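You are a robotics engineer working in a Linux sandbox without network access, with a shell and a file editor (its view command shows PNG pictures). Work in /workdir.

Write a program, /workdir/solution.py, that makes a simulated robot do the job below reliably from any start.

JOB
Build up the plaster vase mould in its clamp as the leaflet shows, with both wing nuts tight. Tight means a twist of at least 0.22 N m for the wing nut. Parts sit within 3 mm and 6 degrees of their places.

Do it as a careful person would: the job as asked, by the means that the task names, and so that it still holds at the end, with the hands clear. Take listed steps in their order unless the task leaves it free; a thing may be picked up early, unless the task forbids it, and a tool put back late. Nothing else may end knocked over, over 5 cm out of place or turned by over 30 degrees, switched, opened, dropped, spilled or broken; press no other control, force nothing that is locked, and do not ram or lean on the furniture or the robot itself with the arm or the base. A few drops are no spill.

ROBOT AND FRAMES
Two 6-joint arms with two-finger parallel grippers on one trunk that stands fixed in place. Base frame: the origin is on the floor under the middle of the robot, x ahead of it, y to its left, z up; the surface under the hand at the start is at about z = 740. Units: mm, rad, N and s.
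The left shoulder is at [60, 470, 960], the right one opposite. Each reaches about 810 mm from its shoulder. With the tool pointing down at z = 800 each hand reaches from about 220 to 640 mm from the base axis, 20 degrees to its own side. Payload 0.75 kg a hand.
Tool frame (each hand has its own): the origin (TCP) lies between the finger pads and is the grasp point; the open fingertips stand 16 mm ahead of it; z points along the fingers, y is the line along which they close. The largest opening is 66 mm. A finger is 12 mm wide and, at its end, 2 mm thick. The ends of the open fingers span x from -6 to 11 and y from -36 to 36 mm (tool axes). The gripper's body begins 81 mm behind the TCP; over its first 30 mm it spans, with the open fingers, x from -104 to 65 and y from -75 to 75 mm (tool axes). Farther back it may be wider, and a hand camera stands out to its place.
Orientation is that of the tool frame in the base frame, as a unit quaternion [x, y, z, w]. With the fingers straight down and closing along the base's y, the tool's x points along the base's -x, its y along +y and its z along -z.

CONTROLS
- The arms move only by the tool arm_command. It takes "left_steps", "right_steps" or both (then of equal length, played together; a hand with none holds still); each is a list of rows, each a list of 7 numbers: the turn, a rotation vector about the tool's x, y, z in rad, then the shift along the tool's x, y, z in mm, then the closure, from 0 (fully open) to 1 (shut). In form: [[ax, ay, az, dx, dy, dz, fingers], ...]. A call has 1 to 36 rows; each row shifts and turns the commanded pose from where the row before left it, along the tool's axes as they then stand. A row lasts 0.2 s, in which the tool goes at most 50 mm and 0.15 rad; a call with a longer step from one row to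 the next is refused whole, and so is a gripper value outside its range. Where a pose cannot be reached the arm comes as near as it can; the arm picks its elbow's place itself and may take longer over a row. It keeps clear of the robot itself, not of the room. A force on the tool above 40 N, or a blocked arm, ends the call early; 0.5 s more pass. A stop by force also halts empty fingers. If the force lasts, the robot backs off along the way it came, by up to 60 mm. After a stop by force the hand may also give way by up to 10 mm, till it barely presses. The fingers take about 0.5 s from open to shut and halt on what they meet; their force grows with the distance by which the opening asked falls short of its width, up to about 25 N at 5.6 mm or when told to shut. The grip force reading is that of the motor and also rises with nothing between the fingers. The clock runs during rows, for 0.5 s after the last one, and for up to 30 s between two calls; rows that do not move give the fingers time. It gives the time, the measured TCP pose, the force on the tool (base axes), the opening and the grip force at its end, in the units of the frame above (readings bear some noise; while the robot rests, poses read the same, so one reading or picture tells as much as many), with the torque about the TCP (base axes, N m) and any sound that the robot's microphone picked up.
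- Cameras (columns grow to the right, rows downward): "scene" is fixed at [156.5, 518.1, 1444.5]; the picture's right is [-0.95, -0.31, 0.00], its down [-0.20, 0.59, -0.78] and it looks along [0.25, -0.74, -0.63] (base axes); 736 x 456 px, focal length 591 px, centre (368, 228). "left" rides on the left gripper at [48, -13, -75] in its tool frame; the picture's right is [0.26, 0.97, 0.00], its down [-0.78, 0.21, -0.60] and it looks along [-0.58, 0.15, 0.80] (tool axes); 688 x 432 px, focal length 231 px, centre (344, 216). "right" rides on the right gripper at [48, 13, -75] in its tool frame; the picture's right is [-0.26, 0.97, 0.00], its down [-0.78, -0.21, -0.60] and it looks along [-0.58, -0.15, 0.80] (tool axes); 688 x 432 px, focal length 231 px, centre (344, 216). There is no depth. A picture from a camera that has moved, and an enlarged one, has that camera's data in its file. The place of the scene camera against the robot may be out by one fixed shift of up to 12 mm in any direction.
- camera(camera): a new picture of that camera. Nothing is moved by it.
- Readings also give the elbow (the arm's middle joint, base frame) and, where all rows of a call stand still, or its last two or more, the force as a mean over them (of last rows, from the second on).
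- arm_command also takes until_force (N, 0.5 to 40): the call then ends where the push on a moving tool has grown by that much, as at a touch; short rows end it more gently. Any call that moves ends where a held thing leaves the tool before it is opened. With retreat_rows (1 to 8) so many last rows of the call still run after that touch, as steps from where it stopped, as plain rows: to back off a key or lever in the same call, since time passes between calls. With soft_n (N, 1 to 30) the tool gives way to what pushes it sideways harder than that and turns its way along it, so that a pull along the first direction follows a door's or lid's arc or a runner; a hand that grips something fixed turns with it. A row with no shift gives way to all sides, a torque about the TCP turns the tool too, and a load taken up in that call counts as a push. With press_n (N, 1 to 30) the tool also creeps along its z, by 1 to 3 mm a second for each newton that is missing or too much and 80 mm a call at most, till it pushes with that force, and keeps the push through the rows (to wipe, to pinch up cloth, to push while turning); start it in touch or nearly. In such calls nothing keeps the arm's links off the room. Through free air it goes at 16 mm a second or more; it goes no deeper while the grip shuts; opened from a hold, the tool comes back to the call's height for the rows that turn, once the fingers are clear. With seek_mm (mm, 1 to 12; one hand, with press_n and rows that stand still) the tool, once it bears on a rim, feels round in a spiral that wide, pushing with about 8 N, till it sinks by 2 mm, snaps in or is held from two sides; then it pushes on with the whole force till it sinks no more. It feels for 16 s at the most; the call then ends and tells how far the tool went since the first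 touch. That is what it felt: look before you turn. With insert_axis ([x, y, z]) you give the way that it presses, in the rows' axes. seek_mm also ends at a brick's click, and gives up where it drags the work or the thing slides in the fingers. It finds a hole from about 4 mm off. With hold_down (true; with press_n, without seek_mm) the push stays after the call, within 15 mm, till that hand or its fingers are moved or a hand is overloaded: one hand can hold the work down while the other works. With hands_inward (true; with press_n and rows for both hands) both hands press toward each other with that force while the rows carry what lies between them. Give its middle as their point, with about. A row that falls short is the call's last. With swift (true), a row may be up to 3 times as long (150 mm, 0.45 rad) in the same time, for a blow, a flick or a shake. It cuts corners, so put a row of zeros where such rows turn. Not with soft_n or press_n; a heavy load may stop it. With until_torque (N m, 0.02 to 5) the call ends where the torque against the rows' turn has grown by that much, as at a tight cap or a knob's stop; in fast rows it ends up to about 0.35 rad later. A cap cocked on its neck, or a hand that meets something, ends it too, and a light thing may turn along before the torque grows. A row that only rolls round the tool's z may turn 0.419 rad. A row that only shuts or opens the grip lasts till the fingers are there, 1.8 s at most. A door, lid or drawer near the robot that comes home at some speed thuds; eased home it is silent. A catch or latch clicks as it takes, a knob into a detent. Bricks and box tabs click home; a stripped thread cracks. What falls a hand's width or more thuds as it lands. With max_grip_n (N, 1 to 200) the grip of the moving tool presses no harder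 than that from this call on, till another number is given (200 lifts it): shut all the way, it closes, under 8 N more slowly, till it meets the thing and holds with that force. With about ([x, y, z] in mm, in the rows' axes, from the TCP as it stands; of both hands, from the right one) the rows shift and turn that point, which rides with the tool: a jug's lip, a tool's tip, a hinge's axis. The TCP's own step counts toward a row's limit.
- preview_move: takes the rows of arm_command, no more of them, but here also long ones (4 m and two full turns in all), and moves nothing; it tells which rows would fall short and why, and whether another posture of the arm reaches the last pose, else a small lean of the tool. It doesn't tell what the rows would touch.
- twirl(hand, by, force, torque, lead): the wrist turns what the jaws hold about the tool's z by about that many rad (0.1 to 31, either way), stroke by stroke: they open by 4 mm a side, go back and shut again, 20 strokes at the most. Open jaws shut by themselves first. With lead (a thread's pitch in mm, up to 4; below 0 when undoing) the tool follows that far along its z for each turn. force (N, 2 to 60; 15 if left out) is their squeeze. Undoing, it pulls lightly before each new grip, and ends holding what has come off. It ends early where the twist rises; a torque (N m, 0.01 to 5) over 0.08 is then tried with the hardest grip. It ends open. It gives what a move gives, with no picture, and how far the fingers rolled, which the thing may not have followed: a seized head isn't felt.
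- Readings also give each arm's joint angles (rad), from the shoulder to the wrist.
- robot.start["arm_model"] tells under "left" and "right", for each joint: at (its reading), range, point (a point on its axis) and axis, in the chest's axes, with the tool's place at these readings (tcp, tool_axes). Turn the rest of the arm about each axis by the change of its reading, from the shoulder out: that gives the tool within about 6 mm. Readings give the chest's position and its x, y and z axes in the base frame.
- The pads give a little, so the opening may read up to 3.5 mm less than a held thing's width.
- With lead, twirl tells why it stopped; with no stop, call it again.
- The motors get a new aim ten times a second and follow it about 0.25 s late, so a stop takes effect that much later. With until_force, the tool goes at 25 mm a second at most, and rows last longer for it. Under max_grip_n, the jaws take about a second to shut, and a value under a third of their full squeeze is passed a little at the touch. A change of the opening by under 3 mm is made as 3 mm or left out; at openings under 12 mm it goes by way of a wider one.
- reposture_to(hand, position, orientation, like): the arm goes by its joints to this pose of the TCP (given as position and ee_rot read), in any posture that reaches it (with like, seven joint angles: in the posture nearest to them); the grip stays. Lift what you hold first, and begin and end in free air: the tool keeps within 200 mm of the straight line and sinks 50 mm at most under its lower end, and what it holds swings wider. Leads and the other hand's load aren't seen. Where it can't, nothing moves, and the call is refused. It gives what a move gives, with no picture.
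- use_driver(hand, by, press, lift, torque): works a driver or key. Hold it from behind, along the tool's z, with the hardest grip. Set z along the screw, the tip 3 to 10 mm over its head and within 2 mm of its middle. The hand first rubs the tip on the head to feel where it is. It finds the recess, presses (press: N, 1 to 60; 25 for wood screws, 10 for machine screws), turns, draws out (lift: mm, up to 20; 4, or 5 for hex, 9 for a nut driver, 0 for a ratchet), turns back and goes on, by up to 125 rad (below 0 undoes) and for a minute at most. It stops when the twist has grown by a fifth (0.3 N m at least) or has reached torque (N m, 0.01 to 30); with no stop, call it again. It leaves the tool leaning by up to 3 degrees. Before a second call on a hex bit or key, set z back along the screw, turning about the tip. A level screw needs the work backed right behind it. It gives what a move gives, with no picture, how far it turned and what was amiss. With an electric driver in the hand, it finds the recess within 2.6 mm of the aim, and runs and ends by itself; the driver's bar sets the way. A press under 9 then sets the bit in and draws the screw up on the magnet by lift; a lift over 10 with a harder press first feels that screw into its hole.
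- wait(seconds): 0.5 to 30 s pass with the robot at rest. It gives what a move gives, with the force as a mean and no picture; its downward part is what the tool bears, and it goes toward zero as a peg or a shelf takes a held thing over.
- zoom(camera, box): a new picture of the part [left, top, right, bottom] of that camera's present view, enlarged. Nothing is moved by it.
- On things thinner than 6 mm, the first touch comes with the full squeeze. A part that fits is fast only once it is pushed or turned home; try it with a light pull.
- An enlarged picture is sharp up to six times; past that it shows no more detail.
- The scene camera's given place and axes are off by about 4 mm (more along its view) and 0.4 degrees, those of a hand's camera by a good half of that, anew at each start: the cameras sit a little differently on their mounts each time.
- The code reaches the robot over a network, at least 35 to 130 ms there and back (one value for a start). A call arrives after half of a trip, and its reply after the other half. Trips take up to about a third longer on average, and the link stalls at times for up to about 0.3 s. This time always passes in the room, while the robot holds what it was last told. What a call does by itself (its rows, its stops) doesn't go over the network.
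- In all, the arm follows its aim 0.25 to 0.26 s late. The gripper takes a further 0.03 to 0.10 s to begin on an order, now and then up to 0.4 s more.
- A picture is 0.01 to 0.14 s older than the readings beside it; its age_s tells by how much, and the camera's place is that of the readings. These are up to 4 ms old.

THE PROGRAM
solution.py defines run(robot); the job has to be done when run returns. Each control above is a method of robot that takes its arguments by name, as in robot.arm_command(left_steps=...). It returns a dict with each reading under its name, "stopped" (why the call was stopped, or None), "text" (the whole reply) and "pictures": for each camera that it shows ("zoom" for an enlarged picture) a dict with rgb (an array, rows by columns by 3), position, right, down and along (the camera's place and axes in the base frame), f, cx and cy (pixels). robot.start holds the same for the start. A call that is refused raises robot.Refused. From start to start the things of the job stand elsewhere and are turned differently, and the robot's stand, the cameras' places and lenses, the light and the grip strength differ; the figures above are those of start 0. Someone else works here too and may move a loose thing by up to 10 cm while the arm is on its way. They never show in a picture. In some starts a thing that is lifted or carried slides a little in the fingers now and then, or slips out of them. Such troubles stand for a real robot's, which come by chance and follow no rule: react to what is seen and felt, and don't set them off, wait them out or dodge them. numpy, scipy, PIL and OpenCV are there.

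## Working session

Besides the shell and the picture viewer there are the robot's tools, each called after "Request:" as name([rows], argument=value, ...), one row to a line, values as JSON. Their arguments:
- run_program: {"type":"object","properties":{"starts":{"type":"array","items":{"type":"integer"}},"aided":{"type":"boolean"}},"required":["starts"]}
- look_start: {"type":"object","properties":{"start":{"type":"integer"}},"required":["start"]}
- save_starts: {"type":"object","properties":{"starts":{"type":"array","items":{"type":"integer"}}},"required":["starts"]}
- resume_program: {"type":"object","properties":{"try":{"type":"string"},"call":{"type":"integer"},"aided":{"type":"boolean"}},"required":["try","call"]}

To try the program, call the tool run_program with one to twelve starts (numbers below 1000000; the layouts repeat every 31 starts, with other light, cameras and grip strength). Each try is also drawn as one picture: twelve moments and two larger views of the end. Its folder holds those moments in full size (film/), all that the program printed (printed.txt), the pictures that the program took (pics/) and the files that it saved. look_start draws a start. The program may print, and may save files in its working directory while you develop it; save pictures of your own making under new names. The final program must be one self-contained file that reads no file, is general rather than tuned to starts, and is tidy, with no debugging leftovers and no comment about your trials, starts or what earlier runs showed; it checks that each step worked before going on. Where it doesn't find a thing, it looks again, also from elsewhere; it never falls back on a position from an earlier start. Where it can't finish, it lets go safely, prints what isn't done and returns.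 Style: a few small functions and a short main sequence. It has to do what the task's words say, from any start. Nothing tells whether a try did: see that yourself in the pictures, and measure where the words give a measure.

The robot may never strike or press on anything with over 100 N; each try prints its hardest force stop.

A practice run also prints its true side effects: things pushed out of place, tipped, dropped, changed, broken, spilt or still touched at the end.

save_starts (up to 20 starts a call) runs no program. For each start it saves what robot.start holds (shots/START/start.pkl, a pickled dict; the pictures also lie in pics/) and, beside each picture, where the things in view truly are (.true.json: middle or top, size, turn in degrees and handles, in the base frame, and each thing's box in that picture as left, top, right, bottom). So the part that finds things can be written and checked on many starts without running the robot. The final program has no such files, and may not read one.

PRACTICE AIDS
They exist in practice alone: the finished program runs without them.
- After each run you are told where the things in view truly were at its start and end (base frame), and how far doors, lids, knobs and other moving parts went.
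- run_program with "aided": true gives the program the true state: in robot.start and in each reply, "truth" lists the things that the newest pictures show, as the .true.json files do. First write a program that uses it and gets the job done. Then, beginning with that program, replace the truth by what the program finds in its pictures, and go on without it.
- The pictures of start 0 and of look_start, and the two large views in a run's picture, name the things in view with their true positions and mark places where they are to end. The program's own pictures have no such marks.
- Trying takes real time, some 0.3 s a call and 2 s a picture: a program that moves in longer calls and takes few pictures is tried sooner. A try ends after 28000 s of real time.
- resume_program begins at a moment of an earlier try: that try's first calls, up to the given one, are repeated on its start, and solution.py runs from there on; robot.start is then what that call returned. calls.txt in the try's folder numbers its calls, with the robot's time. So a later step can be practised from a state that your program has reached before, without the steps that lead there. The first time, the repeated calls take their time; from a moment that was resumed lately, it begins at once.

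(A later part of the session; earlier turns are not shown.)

```bash
cd /workdir && cat src/s7*.py src/s9*.py
```

```text
# --------------------------------------------------------------- planning

Grasp = collections.namedtuple("Grasp", "pose width opening use cost")


def grasps(point, yaws, leans, width, opening, depth=5, use="final", cost=0, frame=np.eye(4)):
    """Grasps whose fingertips go down to a point, with the lowest depth mm of their pads centred on it.
    The fingers close across the heading yaw and lean along it. use is "final" if the grasp may put the
    thing in its place and take it out, "wide" if it leaves a gap to the part beside that place, "give" if
    it leaves room for the other hand, "level" if it suits only a thing that has not rolled, else "shift"."""
    outline = np.array([[-16.1, 0, -24], [-1.7, 0, 16.44], [8, 0, 16.44], [16.1, 0, -24]])
    found = []
    for lean in turn(Y, PI - np.array(leans) * DEG):
        x, _, z = apply(lean, sample(outline[:-1], outline[1:], .5)[0]).T
        x = x[z < z.min() + depth]
        tips = shift(-(x.min() + x.max()) / 2, 0, -z.min()) @ lean
        poses = frame @ shift(*point) @ turn(Z, np.array(yaws) * DEG) @ tips
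        found += [Grasp(T, width, opening, use, cost) for T in poses]
    return found


def half_grasps():
    """By the flat faces beside the neck, leaning away from the keys; for a far half also askew. With a
    finger in the neck, a half can be taken from against the other one."""
    found = grasps((0, 22, 62), (0, 180), range(-10, 11, 5), 27, 41, 9, cost=14)
    for side, way in itertools.product((-1, 1), repeat=2):
        found += grasps((17 * side, 18.6, 61), [90 - 90 * way], side * way * np.arange(0, 49, 6), 37, 52, 14, "wide")
    askew = [a for a in itertools.product((0, -15, 15, -30, 30), (0, -14, 14, -28, 28, -35, 35)) if norm(a) < 39]
    for (x, side), way, (yaw, tilt) in itertools.product(((-17, -1), (-17, 1), (17, 1)), (-1, 1), askew):
        frame = shift(x, 18.6, 58) @ turn(Z, yaw * DEG) @ turn(X, tilt * DEG)
        found += grasps((0, 0, 0), [90 - 90 * way], side * way * np.array([14, 22, 30, 39, 48]), 37,
                        OPEN if yaw or tilt else 52, 14, "shift", 1 + abs(yaw) / 2 + abs(tilt), frame)
    return found


def nut_grasps():
    """Across the wing tips from above; for a lying nut also by the hub's ends, or across it."""
    lying = functools.partial(grasps, depth=7, frame=inv(LYING))
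    across = [g for side in (-1, 1) for yaw in (44, 54, 64) for g in lying(
        (5 * side, -9.7, 2), (side * yaw, side * yaw + 180), LEANS, 32, 48, depth=13, use="level", cost=7 + abs(yaw - 54) / 3)]
    return [*grasps((0, 0, 8), (-90, 90), range(-28, 29, 4), 38, 54, 10),
            *lying((0, -5.5, 5.5), (0, 180), range(-21, 22, 7), 11, 24, use="give"),
            *lying((0, -5.5, 5.5), (0, 180), (-42, -35, -28, 28, 35, 42), 11, 24, use="shift", cost=3),
            *lying((0, -5.5, 9), (-20, 20, 160, 200), LEANS, 14, 30, use="shift", cost=8),
            *lying((0, -16, 2.5), (-90, 90), LEANS, 38, 54, use="level", cost=2),
            *lying((0, -16, 2.5), (-90, 90), (-50, -45, -40, 40, 45, 50), 38, 54, use="level", cost=4),
            *across]


AROUND, LEANS = range(0, 360, 15), range(-42, 43, 7)
GRASPS = {
    "foot piece": grasps((0, 0, 17.4), AROUND, LEANS, 36, 56),
    "mould half": half_grasps(),
    "band": [g for y in (-1, 1) for way in (-1, 1) for g in grasps(
        (0, 52 * y, 3), [90 * y * way], way * np.arange(-40, -9, 5), 13, 30, cost=5 * (way < 0))],
    "collar": grasps((0, 0, 12), AROUND, LEANS, 54, OPEN, 6),
    "bar": [g for opening in (64, 56) for g in grasps(
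        (0, 0, 2.8), (0, 180), range(-36, 37, 4), 46, opening, cost=(64 - opening) / 4)],
    "wing nut": nut_grasps()}
BODY, LEAFLET, FENCE = body_shape(), leaflet_shape(), fence_shape()


def surroundings(world):
    """(shape, pose) of what stands round the work."""
    if world.clamp.pose is None:
        return []
    centre = shift(*world.clamp.pose[:3, 3])
    return [(LEAFLET, centre @ world.leaflet), (FENCE, centre)]


def obstacles(world, but=()):
    """The same for all that stands in a hand's way."""
    lying = [t for t in world.things if t.pose is not None and not t.holder and t not in but]
    return [(t.shape, t.pose) for t in lying] + surroundings(world)


def hand(T, opening):
    return [(finger_shape(opening), T), (BODY, T)]


def clearance(shape, T, others, limit=25.0):
    """For each pose of a shape, its distance from the nearest of the others, if under limit."""
    gaps = np.full(len(T), limit)
    for other, U in others:
        M = inv(U) @ T
        middle = apply(M, shape.middle[None])[:, 0]
        near = norm(middle - middle.clip(other.low, other.high), axis=1) < shape.radius + limit
        if near.any():
            gaps[near] = np.min([gaps[near], other.gaps(apply(M[near], shape.wire), limit),
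                                 shape.gaps(apply(inv(M[near]), other.wire), limit)], 0)
    return gaps


def stand_clearance(points):
    """How far rows of points keep from the room that the robot reserves for its own stand."""
    return (points[..., ::2] - [185, 833]).max(-1).min(-1)


def arm_clearance(arm, T, others, opening=OPEN):
    """The same for the gripper's body and the forearm, and with the table and the robot's stand."""
    _, elbow, wrist, _, read = arm.frames(arm.joints(T)[0])
    forearm = np.linspace(elbow[:, :3, 3], wrist[:, :3, 3], 16, axis=1)
    return np.min([*(shape.gaps(apply(inv(U), forearm), 75) - 50 for shape, U in others),
                   clearance(BODY, T, others), BODY.lowest(T),
                   stand_clearance(apply(read, BODY.wire)) + 11,
                   stand_clearance(apply(read, finger_shape(opening).wire)) + 1], 0)


def clear_of(T, up=40):
    """The pose from which the fingers come in to a grasp at T."""
    return shift(z=up) @ T @ shift(z=-15)


def strain(arm, T, margin=1.0):
    """How awkward it is to work at the tool poses T; infinite if the arm cannot."""
    costs = np.full(T.shape[:-2], np.inf)
    upright = (T[..., 2, 2] < -.6) & (BODY.lowest(T) > 0)
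    if not upright.any():
        return costs
    q, possible = arm.joints(T[upright])
    q, upright[upright] = q[possible], possible
    F, cost = arm.forward(q), 8 * (1 + T[upright][:, 2, 2])
    possible = stand_clearance(apply(F, np.vstack(BODY.corners))) > -12
    for q in (q, arm.inverse(clear_of(F))):
        room = np.minimum(q - arm.low, arm.high - q)
        possible &= (room > margin * np.array([0, .02, .1, .1, .05, .1])).all(-1)
        cost += 2.5 * (np.maximum(0, 1 - room / [.3, .1, .5, 2.2, .4, .5]) ** 2).sum(-1)
    costs[upright] = np.where(possible, cost, np.inf)
    return costs


def crowding(arm, opening, T, others, finger_room):
    """The cost of what stands near the hand while it works at T."""
    T = np.array([T, clear_of(T, 0), clear_of(T, 20), clear_of(T)])
    gap = min(arm_clearance(arm, T, others, opening).min() + 2, clearance(finger_shape(opening), T, finger_room).min())
    return max(0, 40 / (gap + 1) - 2) if gap > 1 else np.inf


def free_spots(world, thing, others, gap):
    """Poses on the table in which a thing could be set down."""
    clamp = world.clamp.pose[:2, 3]
    points = lattice(clamp + [[-195, -195], [101, 261]], 1.9 * gap, TABLE)
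    T = (shift(*points.T)[:, None] @ turn(Z, np.arange(12) * PI / 6)).reshape(-1, 4, 4)
    T = np.concatenate([T @ rest for rest in thing.rests[:2]])
    T = T[apply(T, thing.shape.wire)[..., 0].min(1) > clamp[0] - 235]
    return np.random.default_rng(0).permutation(T[clearance(thing.shape, T, others, gap) == gap])[:900]


def air_spots(giver):
    """Poses in which one hand can hold a nut out to the other."""
    facing = turn(Z, PI * (giver.sign < 0)) @ turn(X, PI / 4) @ turn(Z, np.array([-25, 0, 25]) * DEG)
    return [*shift(320, 0, 850) @ facing, *shift(320, 0, 940) @ facing]


def cheapest(leave, arrive, goal, first):
    """The best chain of (stop, option) pairs from stop 0 to a goal, by way of one of the first stops."""
    value = np.where(goal, 0, np.inf)
    for _ in range(4):
        onward = arrive + value[:, None]
        value = np.where(goal, 0, (leave + onward.min(0)).min(1))
    chain, stop = [], 0
    while not goal[stop]:
        allowed = onward if chain else np.where(first[:, None], onward, np.inf)
        total = leave[stop] + allowed.min(0)
        if not np.isfinite(total.min()) or len(chain) > 10:
            return []
        chain += [(stop, total.argmin()), (allowed[:, total.argmin()].argmin(), total.argmin())]
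        stop = chain[-1][0]
    return chain


def rules(thing, stops, options):
    """Extra costs of leaving each stop with each option, and of arriving there."""
    kind, giver = (np.array(column)[:, None] for column in list(zip(*stops))[1:])
    use, sign = np.array([g.use for _, g in options]), np.array([arm.sign for arm, _ in options])
    takes, gives = (use == "final") & (sign == -giver), (use == "give") & (sign == giver)
    leave = np.where(giver, takes, (kind == "start") & (not thing.holder) | (kind == "table") & (use != "level"))
    arrive = np.where(kind == "air", gives, (kind == "table") | (kind == "goal") & np.isin(use, ["final", "wide"]))
    if thing.holder:
        leave[:, -1] = kind[:, 0] == "start"
    extra = [12 + g.cost + 30 * (g.use == "level" and thing.disturbed and not thing.holder) for _, g in options]
    return np.where(leave, extra, np.inf), np.where(arrive, 6 * thing.relays * (kind == "table"), np.inf)


def worthwhile(world, thing):
    """The (arm, grasp) pairs to plan with: the plain ones, and a few awkward ones that get at the thing where it lies."""
    def gets_at(arm, grasp):
        T = entry(thing.pose, grasp)
        return strain(arm, T[None])[0] < np.inf and crowding(arm, grasp.opening, T, others, others) < np.inf

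    others, grasps = obstacles(world, [thing]), sorted(GRASPS[thing.name], key=lambda grasp: grasp.cost)
    plain = [(arm, g) for g in grasps for arm in world.arms if g.use != "shift" or g.cost < 4]
    if thing.holder:
        return [*plain, (thing.holder, thing.holder.grasp._replace(pose=inv(thing.pose), cost=0))]
    awkward = ((arm, g) for g in grasps for arm in world.arms if g.use == "shift" and g.cost >= 4 and gets_at(arm, g))
    return [*plain, *itertools.islice(awkward, 20)]


Leg = collections.namedtuple("Leg", "arm grasp end kind room")


def plan(world, thing, direct=True, ahead=()):
    """The first leg of the best way to bring a thing to its seat, by way of the table or the other hand if
    need be; unless direct it leads to the table, clear of the (shape, pose) that will be there (ahead).
    Gives the arm, the grasp, the thing's pose at the leg's end, the kind of that stop, and the room
    that the whole way needs."""
    holder, options = thing.holder, worthwhile(world, thing)
    now, loose = obstacles(world, [thing]), obstacles(world, [thing, *(t for t in world.things if t.placed)])
    stops = [(world.where(thing), "start", holder.sign if holder and holder.grasp.use == "give" else 0)]
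    stops += [(T, "goal", 0) for T in thing.seat.on() @ thing.seat.places]
    if thing in world.nuts:
        stops += [(T, "air", arm.sign) for arm in world.arms for T in air_spots(arm)]

    def tool(stop, k):
        return stops[stop][0] @ options[k][1].pose if stop else entry(stops[0][0], options[k][1])

    def crowded(stop, k, k_before):
        (place, kind, giver), (arm, grasp) = stops[stop], options[k]
        others = now + [(shape, U) for shape, U in ahead if shape.colour and kind != "start"]
        if giver == -arm.sign:
            others += hand(tool(stop, k_before), options[k_before][1].width)
        if kind == "start" and finger_shape(grasp.opening).lowest(tool(stop, k)) < .3:
            return np.inf
        seated = kind == "goal" or kind == "start" and thing.placed and grasp.use == "final"
        extra = 2 * grasp.cost * (kind == "goal")
        if kind == "goal" and thing in world.nuts:
            extra += min(strain(arm, (place @ turn(Z, -.8) @ grasp.pose)[None], .5)[0], 30)
        return extra + crowding(arm, grasp.opening, tool(stop, k), others, loose if seated else others)

    for gap in (0, 20.0, 9.0)[not direct:]:
        stops += [(T, "table", 0) for T in free_spots(world, thing, now + list(ahead), gap)] if gap else []
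        places, kind, _ = (np.array(column) for column in zip(*stops))
        leave, arrive = rules(thing, stops, options)
        cost, wanted, checked = np.full(leave.shape, np.inf), np.isfinite(np.minimum(leave, arrive)), set()
        for k, (arm, grasp) in enumerate(options):
            T = np.concatenate([[tool(0, k)], places[1:] @ grasp.pose])
            cost[wanted[:, k], k] = strain(arm, T[wanted[:, k]]) + 1
        if holder:
            cost[1:, -1], cost[0, -1] = strain(holder, T[1:], .2), 0
            checked.add((0, len(options) - 1))
        first = direct | (kind == "table")
        while not checked.issuperset(chain := cheapest(leave + cost, arrive + cost, kind == "goal", first)):
            for pair, before in zip(chain, [(0, -1), *chain]):
                cost[pair] += 0 if pair in checked else crowded(*pair, before[1]) - 1
            checked.update(chain)
        if chain and (gap or sum(cost[pair] for pair in chain) < 9 * len(chain)):
            needed = [(thing.shape, stops[stop][0]) for stop, _ in chain[1::2]]
            needed += [part for pair in chain for part in hand(tool(*pair), options[pair[1]][1].opening)]
            return Leg(*options[chain[1][1]], *stops[chain[1][0]][:2], needed)
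    raise NoWay(f"found no way to move the {thing.name}")


def entry(T, grasp):
    """The tool pose in which the open fingers come round a thing at T."""
    if grasp.use == "level":
        T = T @ turn(Z, -np.arctan(T[2, 0] / (T[2, 1] + 1e-9)))
    return T @ grasp.pose


def eased(length):
    """Fractions of a way, slow at both ends, one for each row."""
    return (1 - np.cos(np.linspace(0, PI, int(np.ceil(length / 22)) + 2))) / 2


def rising(arm, q, height):
    """Joint path that raises the hand from q, drawing it in where the arm would be too short."""
    T, wrist = arm.forward(q), arm.frames(q)[2][:3, 3] - arm.base[:3, 3]
    up = height * eased(height)
    reach = np.sqrt(np.maximum(max(norm(wrist), 590) ** 2 - (wrist[2] + up) ** 2, 0)) / norm(wrist[:2])
    path = arm.inverse(shift(*np.outer(wrist[:2], np.minimum(reach - 1, 0)), up) @ T)
    return np.clip(path, np.minimum(arm.low, q), np.maximum(arm.high, q))


def room(world, arm, T):
    """For each tool pose, how far the hand and what it holds keep from all else."""
    other, opening = world.other(arm), round(arm.width if arm.held else OPEN * (1 - arm.closure))
    others = obstacles(world) + hand(other.tool(), other.width)
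    gaps = [arm_clearance(arm, T, others, opening) + 5]
    for shape, U in [(finger_shape(opening), T)] + ([(arm.held.shape, T @ arm.held.pose)] if arm.held else []):
        gaps += [clearance(shape, U, others), shape.lowest(U)]
    return np.min(gaps, 0)


def route(world, arm, q):
    """Joint paths to q: up and across, as high as the hand has to go, and then down. None if there is no clear way."""
    def rated(path, escape=False):
        gaps = room(world, arm, arm.tool(path))
        return path, ((25 - gaps) ** 2).sum() / 10 + 1e4 * (gaps.min() < (min(0, gaps[0] - 2) if escape else 0))

    @functools.cache
    def lift(at_end, height):
        return rated(rising(arm, q if at_end else arm.q, height), True)

    best = None, 1e4
    for i, j in sorted(itertools.product((0, 40, 80, 130, 190), repeat=2), key=sum):
        cost = (i + j) / 4
        if cost < best[1] and (cost := cost + lift(False, i)[1] + lift(True, j)[1]) < best[1]:
            up, down = lift(False, i)[0], lift(True, j)[0]
            turned = down[-1] - up[-1]
            across, more = rated(up[-1] + turned * eased(norm(turned * [600, 600, 400, 250, 250, 250]))[:, None])
            if cost + more < best[1]:
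                best = ([*up[1:-1], *across], list(down[-2::-1]) * (j > 0)), cost + more
    return best[0]


def draw_out(world, arm):
    """Takes the hand a little way from what is too near or overhangs it."""
    steps = np.vstack([np.zeros(3), [0, 0, 30], *(ring(r, z, n=12) for r in (15, 30, 45) for z in (0, 20))])
    half_way, T = shift(*steps.T / 2) @ arm.tool(), shift(*steps.T) @ arm.tool()
    merit = np.minimum(room(world, arm, T), 12) + np.minimum(room(world, arm, half_way), 6) - norm(steps, axis=1) / 15
    arm.move(T[np.argmax(merit - 99 * ~arm.joints(T)[1])], step=4)


def ways(world, arm, T):
    q, possible = arm.joints(T)
    if not possible:
        raise Trouble(f"the {arm.side} arm does not reach")
    paths = route(world, arm, q)
    if paths is None:
        draw_out(world, arm)
        paths = route(world, arm, q)
    if paths is None:
        raise Trouble(f"found no clear way for the {arm.side} arm")
    return paths


def travel(world, arm, T):
    over, down = ways(world, arm, T)
    arm.follow(over + down)


# ------------------------------------------------------------------- job

def assign_seats(world):
    """Where the parts go, as the leaflet shows. Each is centred on those that it stands on."""
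    def on(*things):
        def base():
            middle = np.mean([(t if t.placed and t.pose is not None else world.clamp).pose[:2, 3] for t in things], 0)
            return shift(*middle - world.clamp.pose[:2, 3]) @ world.clamp.pose
        return base

    def places(z, count, x=0, first=0):
        return shift(x, 0, z) @ turn(Z, first + np.arange(count) * 2 * PI / count)

    clamp, foot, mould = on(world.clamp), on(world.foot, world.foot, world.clamp), on(*world.halves)
    world.halves.sort(key=lambda half: -half.pose[0, 3])
    world.nuts.sort(key=lambda nut: nut.pose[1, 3])
    world.foot.seat = Seat(clamp, places(18, 2), 8, 6, .8, 1.6)
    world.halves[0].seat = Seat(foot, places(36, 1, first=PI), 10, 4, .8, 2, 2)
    world.halves[1].seat = Seat(foot, places(36, 1), 10, 4, .8, 2, 4)
    world.band.seat = Seat(mould, places(80.5, 2), 36, 36, .8, 2.5)
    world.collar.seat = Seat(mould, places(108.5, 24), 8, 8, .7, 2)
    world.bar.seat = Seat(clamp, places(138.5, 2), 24, 24, .5, 2.5)
    for nut, x in zip(world.nuts, (-ROD_X, ROD_X)):
        nut.seat = Seat(clamp, places(159, 24, x), 3, 3, .5, 3)


def fetch_forward(world):
    """Moves the later parts out from behind the clamp while the hands can still get at them."""
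    stack = [world.foot, *world.halves, world.band, world.collar, world.bar]
    for k, thing in enumerate([*stack[3:], *world.nuts], 3):
        search_for_lost(world)
        ahead = [(t.shape, world.clamp.pose @ t.seat.places[0]) for t in stack[:k]]
        x, y = thing.pose[:2, 3] - world.clamp.pose[:2, 3]
        if x > 50 and abs(y) < 190 and not thing.relays and find_plan(world, thing, ahead):
            with contextlib.suppress(Trouble):
                bring(world, thing, ahead)
            if thing.holder:
                put_aside(world, thing.holder)


def close_mould(world):
    """Sets in the far half, slides the near one against it, and sees that neither has shifted the other."""
    search_for_lost(world)
    if not find_plan(world, world.halves[0]):
        world.halves.reverse()
        world.halves[0].seat, world.halves[1].seat = world.halves[1].seat, world.halves[0].seat
    for k, half in enumerate(world.halves * 3):
        if not bring(world, half) and k > 1:
            return


def fasten(world, nut, torque):
    for _ in range(3):
        bring(world, nut)
        if screw(world, nut, torque):
            return
    raise Trouble("a wing nut does not get tight")


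def build(world):
    find_clamp(world)
    search_for_lost(world)
    assign_seats(world)
    fetch_forward(world)
    bring(world, world.foot)
    fetch_forward(world)
    close_mould(world)
    for thing in world.band, world.collar, world.bar:
        bring(world, thing)
    fasten(world, world.nuts[0], SNUG)
    fasten(world, world.nuts[1], TIGHT)
    fasten(world, world.nuts[0], TIGHT)


def withdraw(world, arm):
    """Puts down what the hand still holds, and takes the hand clear of the work."""
    for _ in range(3):
        with contextlib.suppress(Trouble):
            if arm.held:
                put_aside(world, arm)
    with contextlib.suppress(Trouble):
        if arm.held:
            arm.move(shift(z=-arm.held.shape.lowest(world.where(arm.held))) @ arm.tool(), until_force=8)
            let_go(arm, arm.width + 12)
        park(world, arm)


def run(robot):
    world = World(robot)
    try:
        build(world)
        print("The mould is built up in its clamp and both wing nuts are tight.")
    except Exception as trouble:
        missing = [thing.name for thing in world.things[1:] if not thing.placed]
        print(f"Not finished: {trouble}. Not in place: {', '.join(missing) or 'nothing'}. The wing nuts are not both tight.")
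    for arm in world.arms:
        withdraw(world, arm)
```

```bash
cd /workdir && sed -n 1,330p src/s8*.py
```

```text
# ---------------------------------------------------------------- looking

def look(world, arm, anew=None):
    """Takes a picture with an arm's camera and learns from it. Returns which things were there."""
    arm.view = View(world.robot.camera(camera=arm.side)["pictures"][arm.side])
    world.moved(arm)
    return world.see(arm, anew)


def park(world, arm):
    T = shift(230, 400 * arm.sign, 1080) @ turn(Y, PI)
    if norm((arm.tool() - T)[:3, 3]) > 70:
        travel(world, arm, T)


def call_up(world, arm):
    """Gets the other arm out of this one's way, unless it is holding something out."""
    if not world.other(arm).held:
        park(world, world.other(arm))


def view_from(world, arm, point, yaw, distance=370):
    """Points the camera past the open fingers at a place, leaning as far as the reach demands.
    Returns whether it got there."""
    eye = arm.lens[:3, 3] + distance * np.array([-.2, .05 * arm.sign, .98])
    T = shift(*point) @ turn(Z, yaw) @ turn(Y, PI - np.arange(-5, 36, 5) * DEG) @ shift(*-eye)
    cost = strain(arm, T) + (25 - arm_clearance(arm, T, obstacles(world)))
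    if cost.min() < 20:
        with contextlib.suppress(Trouble):
            call_up(world, arm)
            arm.closure = 0.0
            travel(world, arm, T[cost.argmin()])
            return True
    return False


def bench(world):
    """The part of the table on which things may lie."""
    return world.clamp.pose[:2, 3] + [[-260, -330], [200, 330]]


def find_clamp(world):
    zone = np.array([[300, -300], [700, 250]])
    for y, arm in itertools.product((-30, -130, 70), world.arms):
        if view_from(world, arm, (470, y, TABLE), -45 * DEG * arm.sign, 400):
            look(world, arm)
            T, score = search(world, world.clamp, [Shot(world, arm, zone)], zone)
            world.put(world.clamp, T @ turn(Z, PI * (np.sin(heading(T)) < 0)), [40, 40, .1, .05, .05, 10])
            world.learn(world.relative(arm, world.clamp)[1], np.diag(np.array([6, 6, 1e3, 9, 9, .04]) ** -2.), np.zeros(6))
            if world.measure(arm, world.clamp) and world.clamp.support > .65:
                return
            world.clamp.pose = None
    raise Trouble("the clamp was not found")


def locate(world, thing, shots, zone):
    """Searches pictures for a thing; it stays as it was thought to be if they do not show it."""
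    before, thing.pose = thing.pose, None
    T, score = search(world, thing, shots, zone)
    U, rival = search(world, thing, shots, zone, fallen=True) if thing.disturbed and score < .42 else (T, 0)
    thing.pose = before
    if rival > max(.36, score + .08):
        world.put(thing, U, [4, 4, 3, 4, 4, 4])
    elif score > .32:
        world.put(thing, T, thing.on_table(4))
    return thing.pose is not before


def find_leaflet(world, shots):
    """Measures how much room the leaflet leaves behind the clamp."""
    x, y, yaw = np.mgrid[110:220:2, -71:-38:4, -6:6.1:1.5].reshape(3, -1)
    T = shift(x, y) @ turn(Z, yaw * DEG)
    found, shown = sum(shot.votes(LEAFLET, shift(*world.clamp.pose[:3, 3]) @ T, 100, 2) for shot in shots)
    score = found / (shown + 20)
    if score.max() > .5:
        world.leaflet = T[score.argmax()]


def survey(world, turned=0.0):
    """Looks over the table from both sides and searches for the things that are lost."""
    shots = []
    for arm in world.arms:
        for x, y, yaw in ((0, 0, -45), (-140, 190, 0), (90, 190, 0), (-20, 200, -60)):
            if view_from(world, arm, world.clamp.pose[:3, 3] + [x, y * arm.sign, 0], yaw * DEG * arm.sign + turned):
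                look(world, arm)
                shots.append(Shot(world, arm, bench(world)))
    if not shots:
        return
    for thing in world.things:
        if thing.pose is None:
            locate(world, thing, shots, bench(world))
    for shot in shots:
        shot.focus(world, "plaster")
    find_leaflet(world, shots)


def search_for_lost(world):
    """Looks over the table, each time from other sides, till all things are found."""
    for turned in (0, .4, -.4, None):
        lost = [thing for thing in world.things if thing.pose is None]
        if lost and turned is None:
            raise Trouble(f"the {lost[0].name} was not found")
        for thing in lost:
            thing.placed = False
        if lost:
            survey(world, turned)


def locate_near(world, arm, thing, reach):
    """Searches an arm's last picture round the place where a thing lay."""
    zone = thing.pose[:2, 3] + [[-reach], [reach]]
    return (locate(world, thing, [Shot(world, arm, bench(world))], zone) and world.measure(arm, thing)
            and clearance(thing.shape, thing.pose[None], surroundings(world))[0] > -10)


def misfit(thing):
    """The nearest place in a thing's seat, and its offset from there: sideways, upwards, tilt and turn."""
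    places = thing.seat.on() @ thing.seat.places
    k = abs(wrap(heading(places) - heading(thing.pose))).argmin()
    v = vector(inv(places[k]) @ thing.pose)
    return places[k], np.array([norm(v[:2]), abs(v[2]), norm(v[3:5]) / DEG, abs(v[5]) / DEG * (len(places) < 3)])


def fit_in_seat(world, arm, thing):
    """Fits a thing in the clamp. It is taken to lie right down in it, unless the picture shows it tipped."""
    place, wide = misfit(thing)[0], [3, 3, 5, 8, 8, 3]
    if thing in world.nuts:
        turned = shift(*place[:2, 3], thing.pose[2, 3]) @ turn(Z, heading(thing.pose) + np.arange(6) * PI / 6)
        return world.choose(arm, thing, [(T, [.7, .7, 4, 1.5, 1.5, 12], 0) for T in turned])

    def level():
        return shift(*thing.pose[:2, 3], place[2, 3]) @ turn(Z, heading(thing.pose)), [4, 4, .3, .3, .3, 3], .3

    tipped = [place @ shift(z=12) @ turn(axis, angle) for axis in (X, Y) for angle in (-.35, .35)]
    there = world.choose(arm, thing, [level(), *((T, wide, 0) for T in (thing.pose, *tipped))])
    return world.choose(arm, thing, [level()]) if misfit(thing)[1][2] < 3.5 else there


def inspect(world, thing, yaws=(-45, 0, -80)):
    """Looks at a thing in the clamp from above, from one of some sides."""
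    thought, middle = thing.pose, apply(thing.pose, thing.shape.middle[None])[0]
    for arm, yaw in itertools.product(sorted(world.arms, key=lambda a: norm(a.tool()[:3, 3] - middle)), yaws):
        if view_from(world, arm, middle, yaw * DEG * arm.sign, 270):
            world.put(thing, thought, [3, 3, 5, 8, 8, 3])
            look(world, arm)
            thing.pose = thought
            if fit_in_seat(world, arm, thing):
                return
    thing.pose = None
    raise Trouble(f"the {thing.name} does not show in the clamp")


def find_again(world, arm, thing):
    """Checks a thing's pose from close by; someone may have moved it."""
    world.loosen(thing, [1.5, 1.5, 0, 0, 0, 1.5])
    if look(world, arm)[thing] and thing.support > .6:
        return
    world.doubt(arm)
    thing.disturbed = True
    if thing.placed:
        inspect(world, thing)
    elif not thing.holder and not locate_near(world, arm, thing, 130):
        thing.pose = None
    raise Trouble(f"the {thing.name} is not where it was")


def check_hold(world, arm, slide=.5):
    """Measures how the held thing sits in the fingers. Returns how far it has moved in them, or None
    if it does not show there."""
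    thing, before = arm.held, apply(arm.held.pose, arm.held.shape.wire)
    for spread in (slide, 4):
        world.loosen(thing, spread * np.array([1, .3, 1, 1, 3, 1]))
        seen = look(world, arm, thing if spread > slide else None)[thing]
        if arm.width > 4 and (seen is None or seen and (thing.support > .6 or spread > slide)):
            return norm(apply(thing.pose, thing.shape.wire) - before, axis=1).max()
    return None


def confirm_hold(world, arm, slide=.5):
    moved = check_hold(world, arm, slide)
    if moved is None:
        raise Trouble(f"the {arm.held.name} does not show in the fingers")
    if moved > 8:
        raise Slid(f"the {arm.held.name} has slid in the fingers")


# --------------------------------------------------------------- handling

def reach_for(world, arm, thing, grasp):
    """Brings the open fingers round a thing. Returns whether they got there."""
    call_up(world, arm)
    arm.closure = 1 - grasp.opening / OPEN
    travel(world, arm, clear_of(entry(world.where(thing), grasp)))
    find_again(world, arm, thing)
    arm.move(clear_of(entry(world.where(thing), grasp), 15))
    find_again(world, arm, thing)
    T = entry(world.where(thing), grasp)
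    arm.move(clear_of(T, 0), T @ shift(z=-10))
    arm.trim(T @ shift(z=-10), TIPS, [1.5, 1.5, 3, .04, .04, .04])
    if norm(arm.offset(T @ shift(z=-10), TIPS)[:3]) > 6:
        return False
    arm.move(T, step=4)
    return True


def grips(world, thing, grasp, width):
    """Whether the fingers have closed on a thing well enough to lift it. Any hold will do to shift a nut.
    A half that is taken askew turns towards the pads with each try, and is only lifted askew in the end."""
    if grasp.use == "shift" and thing in world.halves:
        return -6.5 < width - grasp.width < 1.2 + thing.misses ** 2
    return width > 4 if only_shifts(world, thing, grasp) else -6.5 < width - grasp.width < 5 + grasp.cost


def only_shifts(world, thing, grasp):
    return thing in world.nuts and grasp.cost > 4


def pick(world, arm, thing, grasp):
    """Takes a thing from where it lies, or from the other hand."""
    giver, placed = thing.holder, thing.placed
    if reach_for(world, arm, thing, grasp):
        T, lay = arm.tool(), world.where(thing)
        arm.grip(0)
        world.jostle(1.5 * placed)
        if grips(world, thing, grasp, arm.width):
            arm.held, arm.grasp, thing.disturbed, thing.placed = thing, grasp, True, False
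            world.put(thing, inv(T) @ lay, [1.5, 1, 1.5, 2.5, 6, 3], arm)
            world.loosen(thing, [0] * 6 + [min(20, 2 * grasp.cost) * (grasp.use != "final")], T[2, :3])
            if giver:
                giver.held = None
                giver.grip(giver.width + 10)
                giver.move(giver.tool() @ shift(z=-50), step=5)
                park(world, giver)
            arm.move(shift(z=30) @ arm.tool(), step=6)
            if check_hold(world, arm) is not None or giver or only_shifts(world, thing, grasp) and arm.width > 4:
                if clearance(thing.shape, world.where(thing)[None], surroundings(world))[0] < 6:
                    draw_out(world, arm)
                return
            arm.move(T, step=4, touching=True)
            world.put(thing, lay, thing.on_table(3))
    let_go(arm, grasp.opening)
    thing.disturbed, thing.placed, thing.misses = True, placed, thing.misses + 1
    world.loosen(thing, thing.on_table(5))
    find_again(world, arm, thing)
    raise Trouble(f"the fingers missed the {thing.name}")


def carry(world, arm, place):
    """Takes the held thing to a pose. It may swing or slide on the way, so it is looked at before it goes down."""
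    for path in filter(None, ways(world, arm, place @ inv(arm.held.pose))):
        arm.follow(path)
        confirm_hold(world, arm)


def let_go(arm, opening):
    """Opens the fingers and backs out."""
    arm.held = None
    arm.grip(min(opening, OPEN))
    T = arm.tool()
    arm.move(clear_of(T, 0), clear_of(T), step=6)


def set_down(world, arm, spot):
    """Puts the held thing on the table, and looks where it has stayed."""
    thing = arm.held
    try:
        carry(world, arm, shift(z=30) @ spot)
    except Trouble as trouble:
        if isinstance(trouble, Slid) or arm.width < 4:
            raise
        travel(world, arm, shift(z=30) @ spot @ inv(thing.pose))
    T = spot @ inv(thing.pose)
    T = shift(z=max(0, 1 - finger_shape(arm.width).lowest(T))) @ T
    arm.move(shift(z=8) @ T)
    arm.trim(shift(z=8) @ T, TIPS, [4, 4, 3, .02, .02, .06], 3)
    arm.sink((arm.tool() - T)[2, 3] + 1)
    world.put(thing, spot, thing.on_table(3.5))
    thing.relays += 1
    let_go(arm, arm.width + 12)
    if not look(world, arm)[thing] or thing in world.nuts:
        if not locate_near(world, arm, thing, 40):
            thing.pose = None


def put_aside(world, arm):
    """Sets what a hand holds down on a free spot nearby."""
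    others = obstacles(world)
    spots = free_spots(world, arm.held, others, 9.0)
    T = spots @ inv(arm.held.pose)
    cost = strain(arm, T, .2) + norm((T - arm.tool())[:, :2, 3], axis=1) / 50 - clearance(arm.held.shape, spots, others)
    tried = np.argsort(cost)[:min(60, np.isfinite(cost).sum())]
    cost = cost[tried] + [crowding(arm, arm.grasp.opening, U, others, others) for U in T[tried]]
    if not np.isfinite(cost).any():
        raise Trouble(f"found no spot for the {arm.held.name}")
    set_down(world, arm, spots[tried[cost.argmin()]])


Seat = collections.namedtuple("Seat", "on places rim throat slack tolerance aside", defaults=[0])


def line_up(world, arm, target):
    """Brings the held thing to rest just over its seat's rim, so that it will sink through the tool pose target()."""
    thing, seat, size, slack = arm.held, arm.held.seat, arm.held.shape.radius, arm.held.seat.slack
    within = [slack, slack, 2, max(.015, .7 / size), max(.015, .7 / size), 1.4 * slack / size]

    def above():
        return arm.tool(arm.raised(arm.joints(target())[0], seat.rim + 4 - seat.throat))

    arm.move(shift(z=6) @ above())
    confirm_hold(world, arm)
    arm.move(above(), step=3)
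    for _ in range(3):
        arm.trim(above(), thing.pose[:3, 3], within, 6)
        confirm_hold(world, arm, .2)
        if abs(arm.offset(above(), thing.pose[:3, 3]) / within).max() < 1.6:
            break
    arm.settle(1)


def finger_gap(world, arm):
    """The room that a finger needs between the held half and the one in the clamp."""
    if arm.grasp.use != "wide" or not any(half.placed for half in world.halves):
        return 0
    return 4 + .45 * (80 - apply(inv(arm.held.pose), finger_shape(arm.width).wire)[:, 2].min())


def insert(world, arm, goal):
    """Lowers the held thing into its seat and lets go. It meets the seat at the height seat.rim above
    its place, and at seat.throat it has to be within seat.slack."""
```

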